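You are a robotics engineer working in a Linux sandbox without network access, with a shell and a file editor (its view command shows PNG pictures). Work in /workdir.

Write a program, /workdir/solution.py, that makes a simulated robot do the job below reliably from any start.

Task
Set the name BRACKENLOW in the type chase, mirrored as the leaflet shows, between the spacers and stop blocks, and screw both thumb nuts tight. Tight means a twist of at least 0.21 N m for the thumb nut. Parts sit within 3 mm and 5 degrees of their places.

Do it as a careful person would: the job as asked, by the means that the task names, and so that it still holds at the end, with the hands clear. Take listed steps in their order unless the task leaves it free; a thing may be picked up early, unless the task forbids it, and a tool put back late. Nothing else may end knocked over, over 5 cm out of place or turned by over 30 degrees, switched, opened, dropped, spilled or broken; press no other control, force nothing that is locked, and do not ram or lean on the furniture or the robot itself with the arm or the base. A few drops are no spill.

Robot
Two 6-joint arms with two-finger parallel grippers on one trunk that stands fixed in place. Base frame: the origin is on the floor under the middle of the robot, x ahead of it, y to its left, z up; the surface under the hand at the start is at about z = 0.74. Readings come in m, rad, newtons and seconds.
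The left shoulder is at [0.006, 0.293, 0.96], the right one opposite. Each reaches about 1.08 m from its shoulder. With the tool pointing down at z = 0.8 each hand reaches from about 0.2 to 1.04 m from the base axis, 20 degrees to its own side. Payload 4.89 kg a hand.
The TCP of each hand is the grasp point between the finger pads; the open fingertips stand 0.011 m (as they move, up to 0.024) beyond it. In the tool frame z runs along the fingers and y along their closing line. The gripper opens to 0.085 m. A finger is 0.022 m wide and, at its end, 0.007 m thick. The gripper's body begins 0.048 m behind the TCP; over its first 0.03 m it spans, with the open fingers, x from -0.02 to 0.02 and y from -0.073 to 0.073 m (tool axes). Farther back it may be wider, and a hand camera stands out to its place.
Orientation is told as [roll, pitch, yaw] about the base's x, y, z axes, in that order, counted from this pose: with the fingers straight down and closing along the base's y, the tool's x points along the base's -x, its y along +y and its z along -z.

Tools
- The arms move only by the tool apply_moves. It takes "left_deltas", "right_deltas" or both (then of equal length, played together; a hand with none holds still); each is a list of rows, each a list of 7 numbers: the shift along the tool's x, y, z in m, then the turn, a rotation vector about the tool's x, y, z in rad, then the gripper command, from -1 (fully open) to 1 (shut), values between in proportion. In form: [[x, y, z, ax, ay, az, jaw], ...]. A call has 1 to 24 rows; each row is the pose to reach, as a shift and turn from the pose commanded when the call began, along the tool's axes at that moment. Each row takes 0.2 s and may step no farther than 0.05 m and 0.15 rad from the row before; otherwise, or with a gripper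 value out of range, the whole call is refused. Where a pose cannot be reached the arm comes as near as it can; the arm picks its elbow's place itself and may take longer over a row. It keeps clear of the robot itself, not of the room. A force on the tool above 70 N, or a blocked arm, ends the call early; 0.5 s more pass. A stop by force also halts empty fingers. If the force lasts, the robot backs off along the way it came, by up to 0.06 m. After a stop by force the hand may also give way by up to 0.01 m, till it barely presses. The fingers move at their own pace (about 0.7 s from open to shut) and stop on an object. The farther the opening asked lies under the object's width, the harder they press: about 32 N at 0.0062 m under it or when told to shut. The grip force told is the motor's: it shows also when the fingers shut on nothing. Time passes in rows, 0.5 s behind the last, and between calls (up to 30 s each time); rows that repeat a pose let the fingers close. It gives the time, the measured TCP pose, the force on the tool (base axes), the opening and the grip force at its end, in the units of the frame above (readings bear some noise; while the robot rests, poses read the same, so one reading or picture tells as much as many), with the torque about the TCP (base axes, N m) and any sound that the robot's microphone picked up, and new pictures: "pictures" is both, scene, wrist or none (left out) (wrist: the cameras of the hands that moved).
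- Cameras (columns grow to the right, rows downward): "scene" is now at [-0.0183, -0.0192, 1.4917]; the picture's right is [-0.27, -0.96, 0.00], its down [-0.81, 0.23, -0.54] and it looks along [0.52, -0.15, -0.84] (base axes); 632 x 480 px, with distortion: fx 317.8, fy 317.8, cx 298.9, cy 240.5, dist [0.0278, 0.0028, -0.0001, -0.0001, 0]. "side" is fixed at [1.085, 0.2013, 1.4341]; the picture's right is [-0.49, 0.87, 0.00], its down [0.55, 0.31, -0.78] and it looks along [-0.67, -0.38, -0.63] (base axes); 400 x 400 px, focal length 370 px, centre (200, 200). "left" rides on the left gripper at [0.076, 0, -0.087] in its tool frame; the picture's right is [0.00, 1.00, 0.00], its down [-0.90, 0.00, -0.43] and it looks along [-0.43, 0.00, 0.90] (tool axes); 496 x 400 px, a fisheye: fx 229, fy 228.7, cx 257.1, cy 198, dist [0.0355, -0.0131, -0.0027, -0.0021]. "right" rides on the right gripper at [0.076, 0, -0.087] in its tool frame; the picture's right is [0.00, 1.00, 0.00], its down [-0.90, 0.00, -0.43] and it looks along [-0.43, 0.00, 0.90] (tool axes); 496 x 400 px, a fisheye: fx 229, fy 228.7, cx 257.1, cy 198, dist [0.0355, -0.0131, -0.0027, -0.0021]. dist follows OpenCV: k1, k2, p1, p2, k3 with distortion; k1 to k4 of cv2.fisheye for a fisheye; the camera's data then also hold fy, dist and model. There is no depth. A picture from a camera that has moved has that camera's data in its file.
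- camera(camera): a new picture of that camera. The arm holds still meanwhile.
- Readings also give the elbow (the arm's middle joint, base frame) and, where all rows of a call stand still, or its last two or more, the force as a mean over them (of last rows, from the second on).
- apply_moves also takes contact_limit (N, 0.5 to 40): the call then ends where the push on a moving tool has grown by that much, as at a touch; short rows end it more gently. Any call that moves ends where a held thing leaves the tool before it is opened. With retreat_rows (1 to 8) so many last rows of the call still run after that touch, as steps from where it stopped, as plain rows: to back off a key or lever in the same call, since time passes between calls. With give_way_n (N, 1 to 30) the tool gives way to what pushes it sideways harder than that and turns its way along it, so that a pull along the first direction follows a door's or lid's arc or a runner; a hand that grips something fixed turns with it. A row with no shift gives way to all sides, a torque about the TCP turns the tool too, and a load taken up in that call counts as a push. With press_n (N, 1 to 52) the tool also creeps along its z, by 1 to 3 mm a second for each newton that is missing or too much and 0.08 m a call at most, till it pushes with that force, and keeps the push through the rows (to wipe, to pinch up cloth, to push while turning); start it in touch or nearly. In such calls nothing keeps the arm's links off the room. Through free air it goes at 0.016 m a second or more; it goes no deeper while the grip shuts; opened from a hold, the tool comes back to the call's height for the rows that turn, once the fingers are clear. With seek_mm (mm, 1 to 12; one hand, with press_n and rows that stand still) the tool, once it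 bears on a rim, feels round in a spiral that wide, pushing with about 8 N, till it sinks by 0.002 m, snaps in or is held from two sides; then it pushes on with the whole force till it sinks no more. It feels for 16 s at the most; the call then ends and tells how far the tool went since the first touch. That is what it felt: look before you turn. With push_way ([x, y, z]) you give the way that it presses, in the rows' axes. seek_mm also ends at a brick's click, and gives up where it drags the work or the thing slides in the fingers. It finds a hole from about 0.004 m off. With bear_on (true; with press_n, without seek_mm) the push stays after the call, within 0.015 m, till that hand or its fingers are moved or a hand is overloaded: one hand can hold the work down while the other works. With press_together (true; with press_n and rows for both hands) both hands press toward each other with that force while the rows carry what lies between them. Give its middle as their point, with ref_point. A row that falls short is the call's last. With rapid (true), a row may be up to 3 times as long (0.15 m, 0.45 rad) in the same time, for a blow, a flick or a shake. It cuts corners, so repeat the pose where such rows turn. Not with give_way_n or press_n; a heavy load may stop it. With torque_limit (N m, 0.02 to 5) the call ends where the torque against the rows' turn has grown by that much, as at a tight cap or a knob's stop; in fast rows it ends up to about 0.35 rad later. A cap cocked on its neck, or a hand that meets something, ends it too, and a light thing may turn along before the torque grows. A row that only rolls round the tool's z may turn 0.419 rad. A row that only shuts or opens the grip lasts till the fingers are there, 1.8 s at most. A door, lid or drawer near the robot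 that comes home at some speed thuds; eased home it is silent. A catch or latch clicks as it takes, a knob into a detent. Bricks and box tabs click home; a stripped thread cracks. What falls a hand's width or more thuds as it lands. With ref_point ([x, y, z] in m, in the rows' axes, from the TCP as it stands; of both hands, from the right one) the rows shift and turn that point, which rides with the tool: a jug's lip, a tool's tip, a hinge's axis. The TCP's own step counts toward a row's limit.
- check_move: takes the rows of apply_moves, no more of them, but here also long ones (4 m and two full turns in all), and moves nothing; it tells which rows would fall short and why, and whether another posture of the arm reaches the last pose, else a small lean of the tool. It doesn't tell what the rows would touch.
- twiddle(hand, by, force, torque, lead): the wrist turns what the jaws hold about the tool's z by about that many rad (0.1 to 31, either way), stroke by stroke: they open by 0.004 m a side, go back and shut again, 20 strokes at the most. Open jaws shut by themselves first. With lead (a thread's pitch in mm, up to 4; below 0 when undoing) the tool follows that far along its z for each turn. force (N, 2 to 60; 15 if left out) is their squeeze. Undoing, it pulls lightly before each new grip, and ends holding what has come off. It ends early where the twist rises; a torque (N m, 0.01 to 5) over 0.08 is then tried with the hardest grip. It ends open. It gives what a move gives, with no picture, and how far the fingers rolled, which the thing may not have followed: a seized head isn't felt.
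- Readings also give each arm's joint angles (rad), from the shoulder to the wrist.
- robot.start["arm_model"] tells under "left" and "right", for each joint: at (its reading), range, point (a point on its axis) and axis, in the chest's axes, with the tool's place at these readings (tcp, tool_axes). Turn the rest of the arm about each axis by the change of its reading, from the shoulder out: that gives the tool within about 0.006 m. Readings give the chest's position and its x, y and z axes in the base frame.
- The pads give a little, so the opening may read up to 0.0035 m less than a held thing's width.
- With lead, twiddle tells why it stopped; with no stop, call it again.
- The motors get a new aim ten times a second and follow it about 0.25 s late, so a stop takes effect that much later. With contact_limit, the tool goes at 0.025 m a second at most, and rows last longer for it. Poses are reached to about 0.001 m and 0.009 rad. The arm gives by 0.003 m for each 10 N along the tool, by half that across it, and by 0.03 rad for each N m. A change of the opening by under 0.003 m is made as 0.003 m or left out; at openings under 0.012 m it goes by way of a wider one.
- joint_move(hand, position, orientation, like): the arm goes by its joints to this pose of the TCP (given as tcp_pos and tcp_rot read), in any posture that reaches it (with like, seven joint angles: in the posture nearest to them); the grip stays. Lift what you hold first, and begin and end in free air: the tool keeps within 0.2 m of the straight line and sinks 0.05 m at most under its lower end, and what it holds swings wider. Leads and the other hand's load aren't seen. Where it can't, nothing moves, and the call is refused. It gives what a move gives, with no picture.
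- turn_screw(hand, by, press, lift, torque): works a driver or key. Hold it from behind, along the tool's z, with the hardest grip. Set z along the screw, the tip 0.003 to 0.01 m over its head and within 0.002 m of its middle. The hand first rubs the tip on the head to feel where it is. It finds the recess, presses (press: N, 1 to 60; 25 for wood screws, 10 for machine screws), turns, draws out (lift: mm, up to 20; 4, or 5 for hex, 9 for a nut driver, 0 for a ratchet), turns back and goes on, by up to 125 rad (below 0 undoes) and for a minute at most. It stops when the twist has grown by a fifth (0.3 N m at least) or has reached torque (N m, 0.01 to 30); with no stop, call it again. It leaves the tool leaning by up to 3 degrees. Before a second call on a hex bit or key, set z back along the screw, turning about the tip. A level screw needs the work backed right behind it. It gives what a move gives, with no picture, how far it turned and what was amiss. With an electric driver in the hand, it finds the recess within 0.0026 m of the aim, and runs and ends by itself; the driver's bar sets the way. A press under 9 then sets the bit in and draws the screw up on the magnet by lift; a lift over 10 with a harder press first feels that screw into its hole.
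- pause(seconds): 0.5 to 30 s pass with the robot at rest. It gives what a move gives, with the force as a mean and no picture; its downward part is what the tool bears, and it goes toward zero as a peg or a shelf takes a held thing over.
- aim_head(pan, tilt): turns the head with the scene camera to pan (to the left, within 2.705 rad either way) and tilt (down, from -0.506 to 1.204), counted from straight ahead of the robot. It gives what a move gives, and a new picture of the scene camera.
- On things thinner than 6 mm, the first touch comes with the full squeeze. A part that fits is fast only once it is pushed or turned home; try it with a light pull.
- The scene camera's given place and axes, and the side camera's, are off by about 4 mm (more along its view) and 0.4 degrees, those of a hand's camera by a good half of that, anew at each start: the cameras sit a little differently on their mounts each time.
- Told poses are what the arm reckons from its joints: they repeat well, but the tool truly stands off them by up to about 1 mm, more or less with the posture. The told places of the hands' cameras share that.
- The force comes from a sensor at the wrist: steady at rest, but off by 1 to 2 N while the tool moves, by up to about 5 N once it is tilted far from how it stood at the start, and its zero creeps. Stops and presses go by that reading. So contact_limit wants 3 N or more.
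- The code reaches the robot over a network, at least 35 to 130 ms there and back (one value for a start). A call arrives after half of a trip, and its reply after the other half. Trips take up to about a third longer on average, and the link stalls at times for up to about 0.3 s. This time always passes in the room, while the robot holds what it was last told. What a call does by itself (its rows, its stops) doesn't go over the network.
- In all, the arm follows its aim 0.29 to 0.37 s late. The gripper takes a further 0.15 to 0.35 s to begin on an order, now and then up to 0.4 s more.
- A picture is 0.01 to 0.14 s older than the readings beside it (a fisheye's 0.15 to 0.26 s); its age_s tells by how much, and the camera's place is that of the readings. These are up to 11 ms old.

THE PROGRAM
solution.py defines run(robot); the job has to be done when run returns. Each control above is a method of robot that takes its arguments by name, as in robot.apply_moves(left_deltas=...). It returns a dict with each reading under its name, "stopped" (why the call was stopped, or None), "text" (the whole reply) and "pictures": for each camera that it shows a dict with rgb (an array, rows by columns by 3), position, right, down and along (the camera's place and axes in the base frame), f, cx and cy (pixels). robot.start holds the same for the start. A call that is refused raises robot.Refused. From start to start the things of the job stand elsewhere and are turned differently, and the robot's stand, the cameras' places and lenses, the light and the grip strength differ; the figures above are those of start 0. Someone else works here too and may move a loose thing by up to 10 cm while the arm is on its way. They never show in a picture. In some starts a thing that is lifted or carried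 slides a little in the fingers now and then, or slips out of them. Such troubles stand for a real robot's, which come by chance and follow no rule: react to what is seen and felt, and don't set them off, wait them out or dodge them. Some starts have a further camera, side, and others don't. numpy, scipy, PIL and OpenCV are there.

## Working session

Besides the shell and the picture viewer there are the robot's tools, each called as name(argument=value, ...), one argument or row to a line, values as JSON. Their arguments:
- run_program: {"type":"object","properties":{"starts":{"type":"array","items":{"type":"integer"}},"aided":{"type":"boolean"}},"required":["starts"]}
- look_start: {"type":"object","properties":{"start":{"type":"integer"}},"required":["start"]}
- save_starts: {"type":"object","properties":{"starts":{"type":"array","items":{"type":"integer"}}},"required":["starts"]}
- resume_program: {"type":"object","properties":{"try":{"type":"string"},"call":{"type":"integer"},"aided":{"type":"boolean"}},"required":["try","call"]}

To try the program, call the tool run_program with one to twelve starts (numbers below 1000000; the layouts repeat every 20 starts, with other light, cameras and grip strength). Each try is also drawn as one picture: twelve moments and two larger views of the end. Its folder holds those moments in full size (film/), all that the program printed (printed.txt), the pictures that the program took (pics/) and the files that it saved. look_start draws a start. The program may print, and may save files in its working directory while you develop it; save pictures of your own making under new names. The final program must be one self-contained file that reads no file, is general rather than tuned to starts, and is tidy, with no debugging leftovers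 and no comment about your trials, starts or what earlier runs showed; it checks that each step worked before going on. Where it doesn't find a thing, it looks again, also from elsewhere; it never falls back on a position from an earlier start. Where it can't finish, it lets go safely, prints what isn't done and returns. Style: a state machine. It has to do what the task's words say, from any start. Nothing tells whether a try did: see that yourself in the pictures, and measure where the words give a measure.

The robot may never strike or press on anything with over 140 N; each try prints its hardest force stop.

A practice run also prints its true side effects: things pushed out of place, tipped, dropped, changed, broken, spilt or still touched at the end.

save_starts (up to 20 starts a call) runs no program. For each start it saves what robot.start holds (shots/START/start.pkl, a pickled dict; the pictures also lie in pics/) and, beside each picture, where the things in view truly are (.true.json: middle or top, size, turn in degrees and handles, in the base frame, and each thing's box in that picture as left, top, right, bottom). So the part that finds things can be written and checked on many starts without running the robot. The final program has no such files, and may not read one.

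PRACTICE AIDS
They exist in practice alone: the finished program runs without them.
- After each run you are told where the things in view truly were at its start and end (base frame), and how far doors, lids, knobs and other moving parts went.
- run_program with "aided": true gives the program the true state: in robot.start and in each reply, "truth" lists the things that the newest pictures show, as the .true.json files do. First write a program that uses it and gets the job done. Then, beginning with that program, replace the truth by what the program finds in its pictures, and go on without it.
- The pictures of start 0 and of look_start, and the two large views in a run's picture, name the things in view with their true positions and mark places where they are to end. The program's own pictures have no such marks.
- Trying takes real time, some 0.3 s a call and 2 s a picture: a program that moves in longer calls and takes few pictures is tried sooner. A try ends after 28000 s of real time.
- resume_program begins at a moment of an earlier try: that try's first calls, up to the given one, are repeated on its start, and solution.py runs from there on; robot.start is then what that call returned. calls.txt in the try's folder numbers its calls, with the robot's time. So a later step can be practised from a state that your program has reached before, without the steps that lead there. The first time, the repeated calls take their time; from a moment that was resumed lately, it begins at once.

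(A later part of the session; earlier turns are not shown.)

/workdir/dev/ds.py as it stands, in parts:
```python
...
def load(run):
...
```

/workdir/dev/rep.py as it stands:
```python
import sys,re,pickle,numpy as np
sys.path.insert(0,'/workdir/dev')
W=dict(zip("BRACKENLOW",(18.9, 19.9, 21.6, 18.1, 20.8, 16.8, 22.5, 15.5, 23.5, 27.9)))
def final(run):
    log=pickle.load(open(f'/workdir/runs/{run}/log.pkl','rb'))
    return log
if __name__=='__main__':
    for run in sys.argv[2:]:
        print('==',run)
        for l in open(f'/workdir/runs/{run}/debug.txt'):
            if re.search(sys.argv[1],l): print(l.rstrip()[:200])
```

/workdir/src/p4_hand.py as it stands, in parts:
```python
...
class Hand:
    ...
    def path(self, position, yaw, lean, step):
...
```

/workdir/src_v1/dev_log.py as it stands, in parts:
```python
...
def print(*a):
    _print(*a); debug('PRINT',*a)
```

run_program(
  starts=[3,2,7,12,16],
  aided=true,
)

```text
start 3: the program ran to its end; ended at 1713 s after 657 calls; force stops 0; side effects: none; picture: runs/022_start3/film.png
truly, at the start (base frame, m): type chase middle [0.441, -0.338, 0.765], turned 179.0 degrees; brass letter w middle [0.361, -0.206, 0.755], turned -144.0 degrees; brass letter o middle [0.578, -0.19, 0.755], turned -155.0 degrees; brass letter l middle [0.577, -0.143, 0.755], turned -176.0 degrees; brass letter n middle [0.362, -0.131, 0.755], turned 171.0 degrees; brass letter e middle [0.315, -0.19, 0.755], turned -177.0 degrees; brass letter k middle [0.635, -0.266, 0.755], turned -154.0 degrees; brass letter c middle [0.62, -0.145, 0.755], turned -178.0 degrees; brass letter a middle [0.264, -0.187, 0.755], turned 170.0 degrees; brass letter r middle [0.526, -0.131, 0.755], turned -38.0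 degrees; brass letter b middle [0.535, -0.224, 0.755], turned -176.0 degrees; silver spacer middle [0.494, -0.196, 0.753], turned 98.0 degrees; black stop block middle [0.512, -0.345, 0.755], turned -150.0 degrees; silver spacer middle [0.45, -0.205, 0.753], turned -166.0 degrees; black stop block middle [0.393, -0.33, 0.755], turned 150.0 degrees; thumb nut middle [0.652, -0.34, 0.75], turned 131.0 degrees
truly, at the end (base frame, m): type chase middle [0.441, -0.338, 0.765], turned 179.0 degrees; brass letter w middle [0.532, -0.287, 0.763], turned 178.0 degrees; brass letter o middle [0.507, -0.287, 0.763], turned 178.0 degrees; brass letter l middle [0.487, -0.286, 0.763], turned 178.0 degrees; brass letter n middle [0.468, -0.285, 0.763], turned 179.0 degrees; brass letter e middle [0.448, -0.285, 0.763], turned 179.0 degrees; brass letter k middle [0.429, -0.285, 0.763], turned 179.0 degrees; brass letter c middle [0.409, -0.285, 0.763], turned 178.0 degrees; brass letter a middle [0.389, -0.284, 0.763], turned 178.0 degrees; brass letter r middle [0.368, -0.284, 0.763], turned 178.0 degrees; brass letter b middle [0.348, -0.282, 0.763], turned 179.0 degrees; silver spacer middle [0.552, -0.287, 0.761], turned -2.0 degrees; black stop block middle [0.575, -0.288, 0.763], turned -2.0 degrees; silver spacer middle [0.332, -0.282, 0.761], turned 177.0 degrees; black stop block middle [0.309, -0.282, 0.763], turned 179.0 degrees; thumb nut middle [0.575, -0.288, 0.782], turned -179.0 degrees
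carry: INJECT drop block at [180.   0.]
carry: INJECT drop spacer at [140.  12.]
carry: INJECT drop L at [82. 64.]
carry: INJECT drop E at [ 8. -0.]
The name is set and locked.
cpu 82.8

start 2: the program ran to its end; ended at 1892 s after 781 calls; force stops 0; side effects: none; picture: runs/022_start2/film.png
truly, at the start (base frame, m): type chase middle [0.464, -0.231, 0.765], turned -177.0 degrees; brass letter w middle [0.363, -0.11, 0.755], turned 180.0 degrees; brass letter o middle [0.569, -0.108, 0.755], turned 178.0 degrees; brass letter l middle [0.601, -0.064, 0.755], turned 53.0 degrees; brass letter n middle [0.251, -0.144, 0.755], turned -166.0 degrees; brass letter e middle [0.36, -0.05, 0.755], turned -163.0 degrees; brass letter k middle [0.649, -0.098, 0.755], turned -146.0 degrees; brass letter c middle [0.644, -0.042, 0.755], turned 169.0 degrees; brass letter a middle [0.28, -0.028, 0.755], turned -167.0 degrees; brass letter r middle [0.534, -0.04, 0.755], turned 163.0 degrees; brass letter b middle [0.472, -0.06, 0.755], turned -174.0 degrees; silver spacer middle [0.477, -0.108, 0.753], turned 149.0 degrees; black stop block middle [0.639, -0.174, 0.755], turned -172.0 degrees; silver spacer middle [0.422, -0.069, 0.753], turned -151.0 degrees; black stop block middle [0.28, -0.208, 0.755], turned -173.0 degrees; thumb nut middle [0.66, -0.268, 0.75], turned 159.0 degrees
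truly, at the end (base frame, m): type chase middle [0.464, -0.232, 0.765], turned -177.0 degrees; brass letter w middle [0.552, -0.174, 0.763], turned -177.0 degrees; brass letter o middle [0.526, -0.175, 0.763], turned -177.0 degrees; brass letter l middle [0.507, -0.176, 0.763], turned -177.0 degrees; brass letter n middle [0.488, -0.177, 0.763], turned -177.0 degrees; brass letter e middle [0.467, -0.178, 0.763], turned -177.0 degrees; brass letter k middle [0.448, -0.179, 0.763], turned -176.0 degrees; brass letter c middle [0.429, -0.18, 0.763], turned -177.0 degrees; brass letter a middle [0.409, -0.182, 0.763], turned -177.0 degrees; brass letter r middle [0.388, -0.183, 0.763], turned -177.0 degrees; brass letter b middle [0.368, -0.184, 0.763], turned -177.0 degrees; silver spacer middle [0.572, -0.173, 0.761], turned -177.0 degrees; black stop block middle [0.594, -0.172, 0.763], turned -177.0 degrees; silver spacer middle [0.351, -0.185, 0.761], turned -176.0 degrees; black stop block middle [0.329, -0.185, 0.763], turned -177.0 degrees; thumb nut middle [0.594, -0.171, 0.782], turned -74.0 degrees
pick: the fingers did not close on the block
carry: INJECT drop W at [78. 12.]
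pick: the part has slipped out of the right hand
carry: INJECT drop E at [-17.  29.]
carry: INJECT drop K at [4. 1.]
carry: INJECT drop nut at [153.   0.]
The name is set and locked.
cpu 126.7

start 7: the program ran to its end; ended at 2547 s after 973 calls; force stops 0; side effects: none; picture: runs/022_start7/film.png
truly, at the start (base frame, m): type chase middle [0.439, -0.245, 0.765], turned 179.0 degrees; brass letter w middle [0.436, -0.061, 0.755], turned -179.0 degrees; brass letter o middle [0.565, -0.1, 0.755], turned 177.0 degrees; brass letter l middle [0.604, -0.038, 0.755], turned 153.0 degrees; brass letter n middle [0.375, -0.056, 0.755], turned 174.0 degrees; brass letter e middle [0.343, -0.132, 0.755], turned -5.0 degrees; brass letter k middle [0.65, -0.111, 0.755], turned 180.0 degrees; brass letter c middle [0.607, -0.089, 0.755], turned -164.0 degrees; brass letter a middle [0.286, -0.043, 0.755], turned -164.0 degrees; brass letter r middle [0.504, -0.026, 0.755], turned -153.0 degrees; brass letter b middle [0.525, -0.11, 0.755], turned 177.0 degrees; silver spacer middle [0.383, -0.12, 0.753], turned -157.0 degrees; black stop block middle [0.637, -0.158, 0.755], turned 155.0 degrees; silver spacer middle [0.43, -0.111, 0.753], turned 154.0 degrees; black stop block middle [0.254, -0.171, 0.755], turned -162.0 degrees; thumb nut middle [0.63, -0.23, 0.75], turned -178.0 degrees
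truly, at the end (base frame, m): type chase middle [0.439, -0.245, 0.765], turned 179.0 degrees; brass letter w middle [0.531, -0.195, 0.763], turned 179.0 degrees; brass letter o middle [0.505, -0.193, 0.763], turned 179.0 degrees; brass letter l middle [0.486, -0.193, 0.763], turned 179.0 degrees; brass letter n middle [0.466, -0.193, 0.763], turned 179.0 degrees; brass letter e middle [0.446, -0.192, 0.763], turned 179.0 degrees; brass letter k middle [0.426, -0.192, 0.763], turned 179.0 degrees; brass letter c middle [0.407, -0.191, 0.763], turned 179.0 degrees; brass letter a middle [0.387, -0.191, 0.763], turned 179.0 degrees; brass letter r middle [0.366, -0.191, 0.763], turned 179.0 degrees; brass letter b middle [0.346, -0.19, 0.763], turned 179.0 degrees; silver spacer middle [0.329, -0.189, 0.761], turned 179.0 degrees; black stop block middle [0.573, -0.195, 0.763], turned 178.0 degrees; silver spacer middle [0.551, -0.194, 0.761], turned 179.0 degrees; black stop block middle [0.307, -0.19, 0.763], turned 179.0 degrees; thumb nut middle [0.573, -0.195, 0.782], turned -144.0 degrees
carry: INJECT drop W at [118.  -0.]
pick: the W is stuck
pick: the part has slipped out of the right hand
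carry: INJECT drop L at [84. 33.]
carry: INJECT drop N at [18. 30.]
set_aside: the part has slipped out of the right hand
carry: the part has slipped out of the right hand
pick: the part has slipped out of the right hand
pick: the part has slipped out of the right hand
pick: the fingers did not close on the K
pick: the part has slipped out of the right hand
pick: the part has slipped out of the right hand
carry: the part has slipped out of the right hand
carry: INJECT drop spacer at [-70.   0.]
The name is set and locked.
cpu 166.2

start 12: the program ran to its end; ended at 2720 s after 1250 calls; force stops 0; side effects: none; picture: runs/022_start12/film.png
truly, at the start (base frame, m): type chase middle [0.445, -0.238, 0.765], turned -176.0 degrees; brass letter w middle [0.471, -0.051, 0.755], turned -146.0 degrees; brass letter o middle [0.584, -0.09, 0.755], turned 86.0 degrees; brass letter l middle [0.633, -0.161, 0.755], turned -175.0 degrees; brass letter n middle [0.255, -0.087, 0.755], turned -162.0 degrees; brass letter e middle [0.304, -0.057, 0.755], turned 166.0 degrees; brass letter k middle [0.64, -0.1, 0.755], turned 55.0 degrees; brass letter c middle [0.616, -0.032, 0.755], turned 178.0 degrees; brass letter a middle [0.371, -0.024, 0.755], turned 168.0 degrees; brass letter r middle [0.519, -0.046, 0.755], turned 179.0 degrees; brass letter b middle [0.523, -0.105, 0.755], turned -62.0 degrees; silver spacer middle [0.381, -0.072, 0.753], turned -28.0 degrees; black stop block middle [0.507, -0.271, 0.755], turned -173.0 degrees; silver spacer middle [0.389, -0.114, 0.753], turned 178.0 degrees; black stop block middle [0.368, -0.254, 0.755], turned 179.0 degrees; thumb nut middle [0.649, -0.232, 0.75], turned -177.0 degrees
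truly, at the end (base frame, m): type chase middle [0.445, -0.238, 0.765], turned -176.0 degrees; brass letter w middle [0.531, -0.179, 0.763], turned -176.0 degrees; brass letter o middle [0.505, -0.181, 0.763], turned 4.0 degrees; brass letter l middle [0.486, -0.182, 0.763], turned -176.0 degrees; brass letter n middle [0.467, -0.184, 0.763], turned -175.0 degrees; brass letter e middle [0.447, -0.185, 0.763], turned -176.0 degrees; brass letter k middle [0.427, -0.187, 0.763], turned -176.0 degrees; brass letter c middle [0.408, -0.188, 0.763], turned -176.0 degrees; brass letter a middle [0.388, -0.189, 0.763], turned -176.0 degrees; brass letter r middle [0.367, -0.191, 0.763], turned -176.0 degrees; brass letter b middle [0.348, -0.193, 0.763], turned -176.0 degrees; silver spacer middle [0.331, -0.194, 0.761], turned 5.0 degrees; black stop block middle [0.574, -0.176, 0.763], turned -176.0 degrees; silver spacer middle [0.551, -0.178, 0.761], turned 4.0 degrees; black stop block middle [0.308, -0.196, 0.763], turned -176.0 degrees; thumb nut middle [0.574, -0.176, 0.782], turned -139.0 degrees
carry: the spacer has slid in the fingers
set_aside: the part has slipped out of the right hand
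carry: INJECT drop L at [73.  0.]
carry: INJECT drop N at [52.  0.]
carry: INJECT drop E at [26.  0.]
set_aside: the part has slipped out of the right hand
pick: the part has slipped out of the right hand
set_aside: the part has slipped out of the right hand
carry: INJECT drop A at [-36.  74.]
carry: the R has slid in the fingers
carry: the nut has slid in the fingers
carry: the part has slipped out of the right hand
pick: the fingers did not close on the nut
The name is set and locked.
cpu 177.2

start 16: the program ran to its end; ended at 2037 s after 816 calls; force stops 0; side effects: none; picture: runs/022_start16/film.png
truly, at the start (base frame, m): type chase middle [0.445, -0.248, 0.765], turned -180.0 degrees; brass letter w middle [0.449, -0.065, 0.755], turned -164.0 degrees; brass letter o middle [0.57, -0.127, 0.755], turned -174.0 degrees; brass letter l middle [0.583, -0.04, 0.755], turned -164.0 degrees; brass letter n middle [0.4, -0.033, 0.755], turned -161.0 degrees; brass letter e middle [0.326, -0.087, 0.755], turned -97.0 degrees; brass letter k middle [0.62, -0.136, 0.755], turned 157.0 degrees; brass letter c middle [0.625, -0.049, 0.755], turned -166.0 degrees; brass letter a middle [0.249, -0.105, 0.755], turned -151.0 degrees; brass letter r middle [0.5, -0.028, 0.755], turned 178.0 degrees; brass letter b middle [0.544, -0.066, 0.755], turned 167.0 degrees; silver spacer middle [0.364, -0.102, 0.753], turned -180.0 degrees; black stop block middle [0.545, -0.261, 0.755], turned -150.0 degrees; silver spacer middle [0.467, -0.121, 0.753], turned 179.0 degrees; black stop block middle [0.269, -0.204, 0.755], turned -164.0 degrees; thumb nut middle [0.642, -0.263, 0.75], turned 31.0 degrees
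truly, at the end (base frame, m): type chase middle [0.445, -0.248, 0.765], turned 180.0 degrees; brass letter w middle [0.536, -0.196, 0.763], turned -180.0 degrees; brass letter o middle [0.51, -0.195, 0.763], turned 180.0 degrees; brass letter l middle [0.49, -0.195, 0.763], turned 180.0 degrees; brass letter n middle [0.471, -0.195, 0.763], turned 180.0 degrees; brass letter e middle [0.451, -0.195, 0.763], turned 180.0 degrees; brass letter k middle [0.432, -0.196, 0.763], turned 180.0 degrees; brass letter c middle [0.412, -0.196, 0.763], turned 180.0 degrees; brass letter a middle [0.392, -0.195, 0.763], turned 180.0 degrees; brass letter r middle [0.371, -0.195, 0.763], turned 180.0 degrees; brass letter b middle [0.351, -0.195, 0.763], turned -180.0 degrees; silver spacer middle [0.335, -0.195, 0.761], turned 180.0 degrees; black stop block middle [0.578, -0.196, 0.763], turned 0.0 degrees; silver spacer middle [0.556, -0.195, 0.761], turned 180.0 degrees; black stop block middle [0.312, -0.195, 0.763], turned 180.0 degrees; thumb nut middle [0.578, -0.195, 0.782], turned 65.0 degrees
carry: INJECT drop block at [122. -26.]
pick: the fingers did not close on the W
carry: INJECT drop K at [28.  1.]
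carry: INJECT drop R at [-0. 67.]
carry: INJECT drop spacer at [-72.   0.]
set_aside: there is no room to put the spacer down
The name is set and locked.
cpu 112.3
```

```bash
cd /workdir; python dev/rep.py 'PRINT|hunt|aside' 022_start16 022_start7 | sed -E 's/\[[^]|]*\] //; s/PRINT //' | cut -c1-120 | head -90
```

```text
== 022_start16
#35 carry: INJECT drop block at [122. -26.]
#53 hunt block 0.6670 [567.9 -220.5 30.0 | -0 0 -3000]
#67 aside 0.8073 -0.0000 [-0.0003, -0.0001, 0.0001] [0.6, 0.9, 0.6] [560.7 -275.1 12.0 | -0 -0 -766]
#77 hunt block 0.6574 [561.0 -274.9 12.0 | 0 -0 2389]
#107 aside 0.8271 0.0000 [0.0, -0.0, -0.0004] [0.0, -0.4, -1.1] [321.1 -275.0 12.0 | 0 -0 825]
#151 pick: the fingers did not close on the W
#170 hunt W 0.1008 [419.3 -37.5 22.8 | -370 -315 1304]
#178 hunt W 0.6140 [506.9 -126.6 11.7 | -0 0 -2974]
#270 carry: INJECT drop K at [28.  1.]
#288 hunt K 0.5951 [474.5 -193.7 43.1 | -0 0 -3105]
#301 aside 1.1683 -0.0000 [0.0, 0.0002, 0.0003] [1.2, 0.3, -0.9] [471.0 -109.7 11.7 | 0 0 -1978]
#311 hunt K 0.6224 [471.0 -109.5 11.7 | 0 0 -1981]
#374 carry: INJECT drop R at [-0. 67.]
#392 hunt R 0.6202 [447.3 -128.4 11.7 | 0 -0 3125]
#438 carry: INJECT drop spacer at [-72.   0.]
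#456 hunt spacer 0.4344 [328.9 -193.0 35.9 | -1356 -574 -761]
#464 hunt spacer 0.2844 [430.2 -222.3 21.6 | -1914 -520 1916]
#472 hunt spacer 0.6087 [344.3 -249.9 6.0 | 1238 1191 -1238]
#488 aside 1.2208 1.0000 [0.0, 0.0007, 0.0028] [1.8, 2.1, 1.1] [366.0 -289.3 17.7 | 0 0 -1918]
#499 hunt spacer 0.6049 [372.2 -273.9 6.0 | -1469 -1017 -1469]
#569 set_aside: there is no room to put the spacer down
#574 aside -1.5708 -0.5000 [0.0003, -0.0006, 0.0002] [1.3, 0.5, 1.1] [381.3 -275.7 6.0 | 1208 -1210 1208]
#594 hunt spacer 0.5919 [381.0 -275.7 6.0 | 1195 1218 -1195]
#610 aside 1.5708 1.0000 [-0.0, -0.0001, 0.0002] [1.7, -0.1, 1.7] [381.0 -290.1 15.3 | 0 0 -1572]
#622 hunt spacer 0.5251 [381.1 -288.4 9.9 | 0 0 -1563]
#630 hunt spacer 0.4265 [333.4 -196.2 22.2 | -0 -0 -3139]
#638 hunt spacer 0.2806 [430.2 -219.0 24.8 | -1014 1016 1182]
#646 hunt spacer 0.4332 [333.0 -194.6 21.2 | -167 170 -3103]
#654 hunt spacer 0.2757 [449.7 -217.7 24.1 | -1227 1198 1227]
#662 hunt spacer 0.3938 [561.5 -200.7 36.8 | -519 1221 695]
#687 hunt spacer 0.4487 [192.7 -423.2 14.7 | 649 471 2983]
#699 hunt spacer 0.3798 [570.6 -201.5 38.0 | -2156 136 2156]
#707 hunt spacer 0.3268 [741.1 -262.9 10.1 | -1158 815 1394]
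#715 hunt spacer 0.3826 [739.8 -238.8 12.0 | -1128 -721 -1237]
#723 hunt spacer 0.4053 [738.9 -238.4 12.0 | -1198 -680 -1277]
#731 hunt spacer 0.2303 [757.9 51.7 14.3 | 1258 -1064 -1401]
#816 The name is set and locked.
#816 cpu 112.3000
== 022_start7
#82 carry: INJECT drop W at [118.  -0.]
#100 hunt W 0.6733 [509.4 -192.2 25.0 | -1510 -980 1480]
#109 pick: the W is stuck
#129 hunt W 0.6888 [509.5 -192.2 25.0 | -1514 -971 1470]
#145 aside 1.5708 1.0000 [-0.0002, -0.0002, -0.0003] [-0.9, 0.3, 0.4] [456.9 -117.1 11.7 | -0 0 -3126]
#156 hunt W 0.6110 [458.4 -119.2 11.7 | -0 0 -3003]
#199 pick: the part has slipped out of the right hand
#217 hunt L 0.6329 [604.2 -36.7 11.7 | 0 -0 2633]
#229 carry: INJECT drop L at [84. 33.]
#247 hunt L 0.6679 [529.6 -145.9 12.5 | 38 2204 2204]
#265 aside 1.2208 1.0000 [0.0, 0.0004, -0.0016] [-2.7, 0.3, 2.5] [457.1 -116.7 11.7 | 0 -0 -346]
#276 hunt L 0.6260 [456.5 -118.7 11.7 | -0 -0 -347]
#307 carry: INJECT drop N at [18. 30.]
#325 hunt N 0.6769 [483.8 -116.3 11.3 | 86 -1569 86]
#336 set_aside: the part has slipped out of the right hand
#354 hunt N 0.6727 [434.9 -128.3 12.5 | -1245 1151 -1151]
#369 aside 1.5708 1.0000 [0.0005, -0.0003, 0.0001] [-1.0, -0.1, 1.6] [442.5 -117.3 11.7 | -0 -0 3141]
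#380 hunt N 0.6308 [442.4 -116.6 11.7 | 0 0 3132]
#426 carry: the part has slipped out of the right hand
#444 hunt K 0.6103 [604.3 -133.6 11.7 | 0 0 -3120]
#455 pick: the part has slipped out of the right hand
#473 hunt K 0.6217 [604.2 -133.2 11.7 | -0 0 -3093]
#484 pick: the part has slipped out of the right hand
#502 hunt K 0.6888 [580.1 -138.8 11.7 | 1027 -2969 -0]
#510 pick: the fingers did not close on the K
#530 hunt K 0.6916 [580.5 -138.1 10.4 | 1831 644 -1831]
#544 aside 1.9208 1.0000 [0.0002, 0.0001, -0.0001] [1.1, -0.2, 1.1] [637.1 -147.0 17.6 | 0 0 -1226]
#556 hunt K 0.6253 [636.6 -146.0 11.7 | 0 -0 -1220]
#567 pick: the part has slipped out of the right hand
#585 hunt K 0.6258 [636.8 -145.9 11.7 | 0 0 -1222]
#613 pick: the part has slipped out of the right hand
#631 hunt C 0.6660 [614.7 -109.7 12.5 | -366 2027 -2027]
#646 aside 1.5708 1.0000 [-0.0001, 0.0003, -0.0007] [-0.9, 0.2, 2.4] [621.9 -116.7 11.7 | -0 -0 3141]
#657 hunt C 0.6115 [621.8 -115.9 11.7 | -0 0 -3138]
#685 carry: the part has slipped out of the right hand
#703 hunt A 0.3052 [443.2 -191.3 43.0 | -2 1571 2]
#711 hunt A 0.2958 [440.5 -192.6 43.8 | 1234 1169 1169]
#719 hunt A 0.3123 [429.6 -192.6 42.1 | -1261 -1175 -1261]
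#727 hunt A 0.2831 [449.3 -192.9 42.7 | -1262 1175 1261]
#752 hunt A 0.6713 [346.1 -122.3 12.5 | 1567 121 121]
#770 aside 1.5708 1.0000 [-0.0001, 0.0001, -0.0013] [-1.3, 0.4, 1.8] [321.8 -101.9 11.7 | 0 0 -0]
#781 hunt A 0.5961 [321.8 -101.3 11.7 | 0 -0 9]
#846 carry: INJECT drop spacer at [-70.   0.]
#864 hunt spacer 0.6283 [362.5 -190.4 41.5 | 0 0 -19]
#877 aside 0.8461 -0.0000 [0.0001, -0.0006, 0.0003] [0.2, -0.3, 1.6] [367.0 -267.6 9.9 | 0 0 849]
#887 hunt spacer 0.5639 [367.0 -266.7 9.9 | 0 0 -2263]
#973 The name is set and locked.
#973 cpu 166.2000
```

```bash
cd /workdir; cat > dev/ends.py <<'E'
import sys,glob,cv2,numpy as np,os
ims=[]
for run in sys.argv[1:]:
    f=sorted(glob.glob(run+'/film/*.png'))[-1]; im=cv2.imread(f)
    h,w=im.shape[:2]; im=cv2.resize(im[int(h*.1):int(h*.8),int(w*.25):int(w*.85)],(260,230))
    cv2.putText(im,os.path.basename(run),(3,14),0,0.45,(0,255,255),1); ims.append(im)
while len(ims)%6: ims.append(np.zeros_like(ims[0]))
cv2.imwrite('/workdir/v/ends.png',np.vstack([np.hstack(ims[i:i+6]) for i in range(0,len(ims),6)]))
E
python dev/ends.py runs/017_* runs/019_* runs/022_*
```

```text
(no output)
```

View /workdir/v/ends.png

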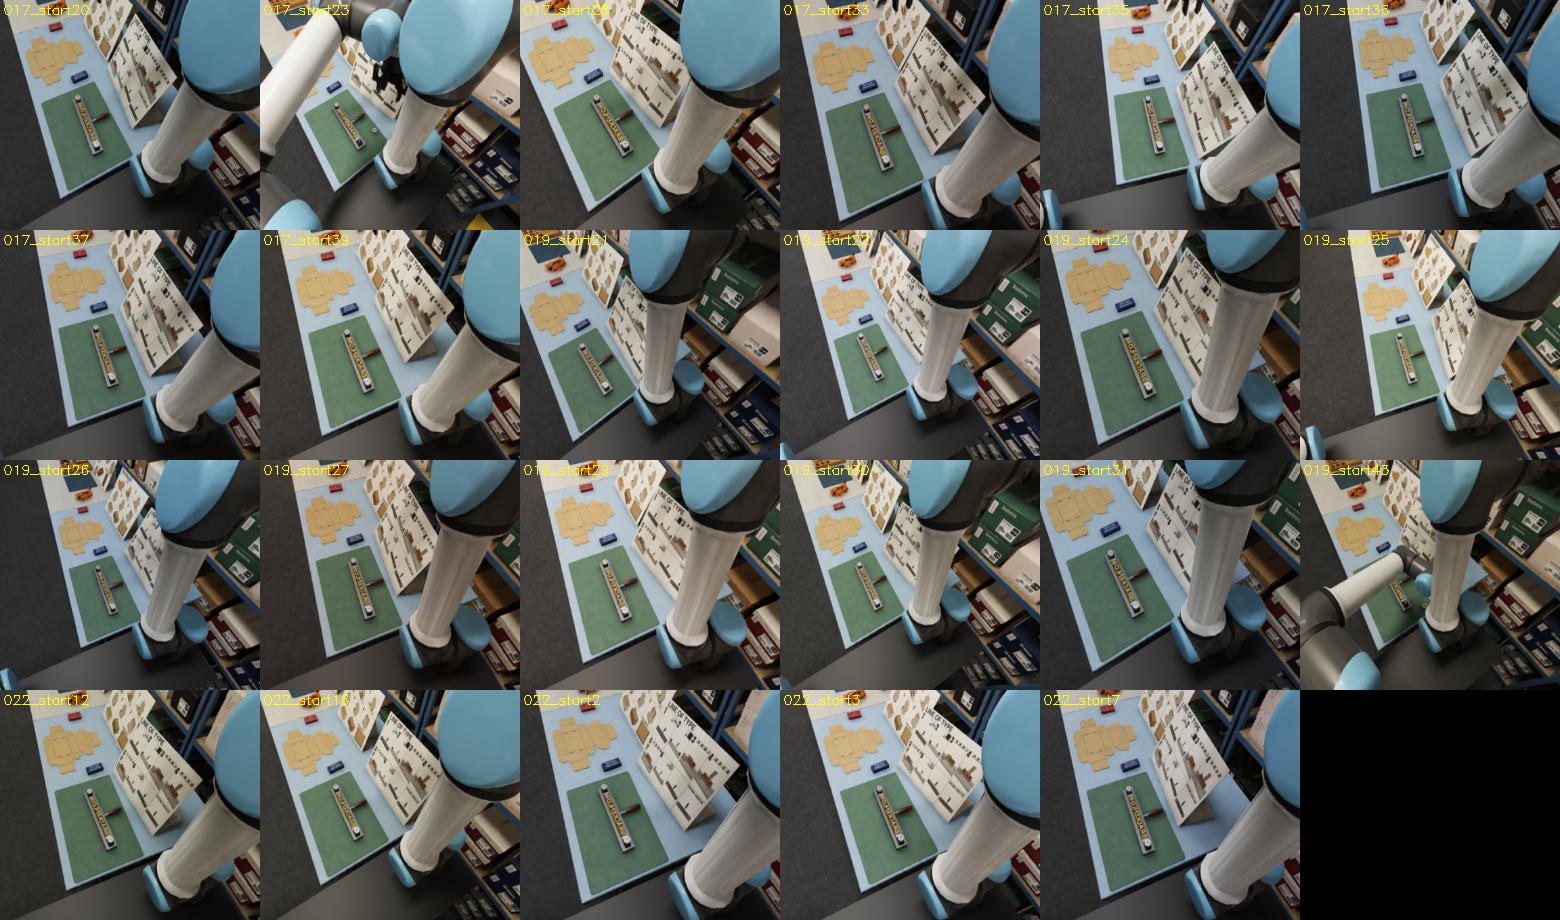

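```bash
cd /workdir; python - <<'E'
import pickle,numpy as np,collections,re
log=pickle.load(open('/workdir/runs/022_start16/log.pkl','rb'))
for j in (506,507,508): 
    r=log[j]['reply']; print(j,log[j]['name'],r.get('right_tcp_pos'),r.get('right_tcp_rot'),r.get('right_joint angles'))
for j in (509,510,511,540): print(j,len(log[j]['kw'].get('right_deltas',[])),log[j]['reply']['text'][:420])
E
grep -E '^#(47[0-9]|48[0-9]|50[0-9]|60[0-9]) grip' runs/022_start16/debug.txt | cut -c1-200; python dev/rep.py 'hunt' 022_start12 022_start2 022_start3 | awk '{print $1,$6,$7,$10}' | tr '\n' ';'
```

```text
506 apply_moves [0.3742, -0.2687, 0.7713] [0.009, -0.499, -1.937] [0.325, 0.332, 0.0, 2.318, 2.323, 1.955, 2.323]
507 apply_moves [0.3743, -0.2686, 0.7713] [-0.002, -0.497, -1.932] [0.321, 0.332, 0.0, 2.316, 2.316, 1.95, 2.318]
508 apply_moves [0.3742, -0.2688, 0.8333] [0.0, -0.505, -1.932] [0.323, 0.175, 0.0, 2.271, 2.108, 1.955, 2.321]
509 4 clock: 1115.4
left_tcp_pos: [0.5001, 0.3995, 1.0399]
left_tcp_rot: [0.0, 0.0, 0.0]
left_ft_force: [0.0, -0.5, 0.1]
left_wrist_torque: [0.05, 0.0, -0.03]
left_grip_width: 0.0851
left_grip_force: 0.0
left_joint angles: [-0.264, -0.141, 0.0, 1.967, 1.826, 1.571, -0.262]
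left_elbow: [0.0039, 0.3977, 1.3809]
right_tcp_pos: [0.3747, -0.2683, 0.833]
right_tcp_rot: [-0.002, -0.002, -1.934]
right_ft_force: [1.0, 0.1, -0.9]
ri
510 11 right hand would fall short: row 10, 11 (row 10: joint 6 at its end (1 is at the shoulder); short by 0.002 m and 1.798 rad; another posture of the arm reaches the last pose)
511 11 right hand would fall short: row 10, 11 (row 10: joint 6 at its end (1 is at the shoulder); short by 0.0 m and 1.763 rad; another posture of the arm reaches the last pose)
540 12 right hand would fall short: row 10, 11, 12 (row 10: joint 6 at its end (1 is at the shoulder); short by 0.009 m and 2.269 rad; another posture of the arm reaches the last pose)
#480 grip 0.0253 0.0250 [0.3, -0.4, 1.2] [0.0002, -0.0001, 0.0001] False -0.5000 1.0000 9.8110
#507 grip 0.0253 0.0250 [1.5, 0.9, 1.2] [0.0, -0.0001, -0.0004] False -0.5000 1.0000 9.8814
#602 grip 0.0253 0.0250 [1.5, -0.3, 0.9] [0.0005, -0.0003, -0.0006] False -0.5000 1.0000 9.7662
==   ;#89 spacer 0.5424 9.9;#188 L 0.6202 43.0;#211 L 0.6206 11.7;#258 N 0.2304 43.4;#266 N 0.2237 42.7;#274 N 0.2418 42.7;#282 N 0.6762 12.5;#309 N 0.6252 11.7;#360 E 0.6162 43.0;#388 E 0.6854 8.4;#413 E 0.6361 11.7;#458 K 0.6873 10.4;#504 K 0.6852 10.4;#550 K 0.6869 10.4;#596 K 0.6855 10.4;#642 K 0.6848 10.4;#688 K 0.6859 10.4;#734 K 0.6839 10.4;#780 K 0.6867 10.4;#826 K 0.6871 10.4;#880 K 0.6881 10.4;#905 K 0.6267 11.7;#968 A 0.6085 11.7;#1132 nut 0.6326 7.5;#1160 nut 0.6251 7.5;#1185 nut 0.5513 14.0;#1211 nut 0.6495 7.5;==   ;#84 block 0.6331 12.0;#154 W 0.6186 24.5;#183 W 0.6122 25.1;#207 W 0.5840 11.7;#302 E 0.6355 11.7;#329 E 0.5969 11.7;#378 K 0.2523 41.9;#386 K 0.2692 42.4;#394 K 0.2532 42.8;#402 K 0.6440 12.5;#424 K 0.6301 12.5;#446 K 0.6292 12.5;#496 K 0.6321 12.5;#546 K 0.6268 12.5;#572 K 0.5939 11.6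;#705 nut 0.3259 39.9;#713 nut 0.6126 7.5;==   ;#53 block 0.6003 16.0;#87 block 0.6270 16.0;#113 block 0.6761 12.0;#188 spacer 0.3556 17.0;#196 spacer 0.5973 6.0;#218 spacer 0.5882 6.0;#243 spacer 0.5575 9.9;#320 L 0.6621 12.5;#346 L 0.6121 11.7;#410 E 0.6707 19.7;#437 E 0.6539 8.4;#462 E 0.5939 11.7;
```

```bash
cd /workdir; grep -E '^#(4[5-9][0-9]|5[0-4][0-9]|8[2-9][0-9]|90[0-9]) ' runs/022_start12/debug.txt | grep -v still | cut -c1-170;  grep -E '^#(4[0-9][0-9]|5[0-7][0-9]) ' runs/022_start2/debug.txt | grep -v still | cut -c1-170; python - <<'E'
import pickle,numpy as np,collections,re
for run,a,b in (('022_start12',458,504),('022_start2',446,496)):
    log=pickle.load(open(f'/workdir/runs/{run}/log.pkl','rb'))
    print(run,collections.Counter((j//1000,re.sub(r'[\d.]+ (m|rad)|rows? [\d, ]+','',log[j]['reply']['text'][:150])) for j in range(a,b) if log[j]['name']=='check_move')); print([j for j in range(a,b) if log[j]['name']=='check_move'])
    del log
E
```

```text
#450 rough 1.5566 [440.3 -185.2 20.0 | 0 0 73]
#450 found [('nut', [0.649, -0.232]), ('A', [0.371, -0.023]), ('B', [0.523, -0.105]), ('C', [0.616, -0.032]), ('R', [0.519, -0.046]), ('nut', [0.245, -0.258]), ('spacer',
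#458 hunt [0.6404, -0.0971, 0.0893] K 0.6873 [650.5 -82.8 10.4 | -749 1438 749]
#488 grip 0.0253 0.0250 [-0.2, -0.3, 0.3] [0.0, 0.0004, 0.0001] False 0.0000 -0.0001 22.4999
#494 aside [0.6421, -0.0981, 0.0319] 1.0874 -0.0001 [0.0004, -0.0005, -0.0] [-0.4, 0.1, 1.5] [642.4 -98.9 10.4 | -845 1400 845]
#504 hunt [0.6424, -0.0989, 0.0104] K 0.6852 [642.5 -98.5 10.4 | -843 1401 843]
#534 grip 0.0253 0.0250 [-0.9, 0.0, 1.0] [0.0001, -0.0003, -0.0004] False 0.0000 -0.0000 22.5424
#540 aside [0.642, -0.0984, 0.0315] 1.0874 -0.0000 [0.0001, 0.0001, -0.0001] [-0.3, 0.0, 0.9] [642.1 -98.1 10.4 | -845 1400 845]
#826 hunt [0.6425, -0.0984, 0.0104] K 0.6871 [642.3 -98.0 10.4 | -852 1397 852]
#856 grip 0.0231 0.0233 [-0.7, -0.8, 0.1] [0.0005, -0.0003, -0.0005] False 0.0000 -0.0000 22.5411
#861 PRINT set_aside: the part has slipped out of the right hand
#872 rough 1.4271 [441.1 -185.3 20.0 | 0 0 75]
#872 found [('nut', [0.649, -0.232]), ('A', [0.371, -0.023]), ('B', [0.523, -0.105]), ('C', [0.616, -0.032]), ('R', [0.519, -0.046]), ('nut', [0.245, -0.258]), ('spacer',
#880 hunt [0.6424, -0.0978, 0.0548] K 0.6881 [642.3 -98.9 10.4 | -1955 476 1955]
#887 grip 0.0253 0.0250 [-1.5, -0.5, 0.4] [0.0004, -0.0001, -0.0003] False -0.5000 1.0000 5.5446
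#894 aside [0.627, -0.0806, 0.0236] 1.5708 1.0000 [-0.0001, 0.0005, -0.0002] [-1.3, 1.4, 2.0] [626.9 -97.8 11.7 | 0 0 -1571]
#905 hunt [0.6269, -0.0978, 0.0117] K 0.6267 [626.8 -97.3 11.7 | 0 -0 -1587]
#907 seat spacer 0.7395 [0.6 -0.6 0.0 | 0 0 10]
#907 seat W 0.9802 [-0.7 0.0 0.0 | 0 0 -7]
#907 seat O 0.9763 [-0.8 0.2 0.0 | 0 0 111]
#908 seat L 0.9747 [-0.7 0.1 0.0 | 0 0 -2]
#908 seat N 0.9495 [-1.0 0.8 0.0 | 0 0 -10]
#908 seat E 0.9721 [-1.0 0.5 0.0 | 0 0 27]
#909 look K 0.9266 [0.3 0.6 -0.0 | 0 0 19]
#402 hunt [0.481, -0.216, 0.02] K 0.6440 [491.9 -222.4 12.5 | -391 2011 -2011]
#408 grip 0.0233 0.0233 [0.8, -0.5, 0.1] [-0.0001, -0.0002, -0.0003] False 0.0000 -0.0000 26.7393
#414 aside [0.532, -0.2581, 0.0442] 0.8437 -0.0000 [0.0001, -0.0002, 0.0003] [1.0, -1.0, 0.0] [532.1 -258.4 12.5 | -768 1725 -1725]
#424 hunt [0.5321, -0.2584, 0.0125] K 0.6301 [532.2 -258.5 12.5 | -778 1717 -1717]
#430 grip 0.0209 0.0208 [0.5, -1.6, 0.6] [0.0002, -0.0, 0.0004] False 0.0000 -0.0001 22.5411
#436 aside [0.5321, -0.2579, 0.0364] 0.8437 -0.0001 [0.0005, 0.0002, 0.0002] [1.4, -0.4, 0.1] [532.5 -257.7 12.5 | -1495 568 -568]
#446 hunt [0.5325, -0.2577, 0.0125] K 0.6292 [532.4 -258.0 12.5 | -1495 569 -569]
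#480 grip 0.0209 0.0208 [0.7, -0.7, 0.0] [0.0003, -0.0, 0.0007] False 0.0000 -0.0000 22.5433
#486 aside [0.5321, -0.2578, 0.0367] 0.8437 -0.0000 [0.0004, 0.0001, -0.0001] [0.3, 0.4, 1.1] [532.4 -257.9 12.5 | -1495 568 -568]
#496 hunt [0.5324, -0.2579, 0.0125] K 0.6321 [532.5 -258.0 12.5 | -1496 565 -565]
#530 grip 0.0233 0.0233 [0.6, -0.1, -0.1] [0.0004, -0.0002, 0.0002] False 0.0000 0.0000 22.5420
#536 aside [0.5323, -0.2577, 0.0362] 0.8437 0.0000 [0.0, -0.0002, -0.0001] [0.6, -0.3, 0.0] [532.0 -258.2 12.5 | -1468 -661 661]
#546 hunt [0.532, -0.2582, 0.0125] K 0.6268 [532.1 -258.2 12.5 | -1469 -659 659]
#553 grip 0.0209 0.0208 [0.5, -0.1, 1.0] [0.0007, 0.0003, -0.0006] False -0.5000 1.0000 5.5483
#561 aside [0.532, -0.2538, 0.0247] 1.5708 1.0000 [0.0002, -0.0002, 0.0001] [-0.8, 0.4, 0.2] [532.2 -273.2 11.7 | 0 0 -3141]
#572 hunt [0.5322, -0.2732, 0.0117] K 0.5939 [532.3 -272.1 11.6 | -0 -0 -3139]
#574 seat spacer 0.6946 [0.2 0.2 0.0 | 0 0 5]
#574 seat W 0.9750 [-0.4 0.1 0.0 | 0 0 7]
#574 seat O 0.9747 [-0.7 -0.5 0.0 | 0 0 85]
#575 seat L 0.9646 [-0.7 -0.5 0.0 | 0 0 0]
#575 seat N 0.9511 [-1.1 -0.6 0.0 | 0 0 -8]
#575 seat E 0.9603 [-0.5 -0.5 0.0 | 0 0 41]
#576 look K 0.9350 [0.1 0.1 0.0 | 0 0 16]
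022_start12 Counter({(0, 'right hand would fall short: (: joint 6 at its end (1 is at the shoulder); short by  and ; another posture of the a'): 24, (0, 'every row is in reach'): 2})
[459, 460, 461, 462, 463, 464, 465, 466, 467, 468, 469, 470, 471, 472, 473, 474, 475, 476, 477, 478, 479, 480, 481, 482, 483, 490]
022_start2 Counter({(0, 'right hand would fall short: (: joint 6 at its end (1 is at the shoulder); short by  and ; another posture of the arm r'): 24, (0, 'right hand would fall short: (: joint 6 at its end (1 is at the shoulder); short by  and ; another posture of the arm re'): 4, (0, 'every row is in reach'): 2})
[447, 448, 449, 450, 451, 452, 453, 454, 455, 456, 457, 458, 459, 460, 461, 462, 463, 464, 465, 466, 467, 468, 469, 470, 471, 472, 473, 474, 475, 482]
```

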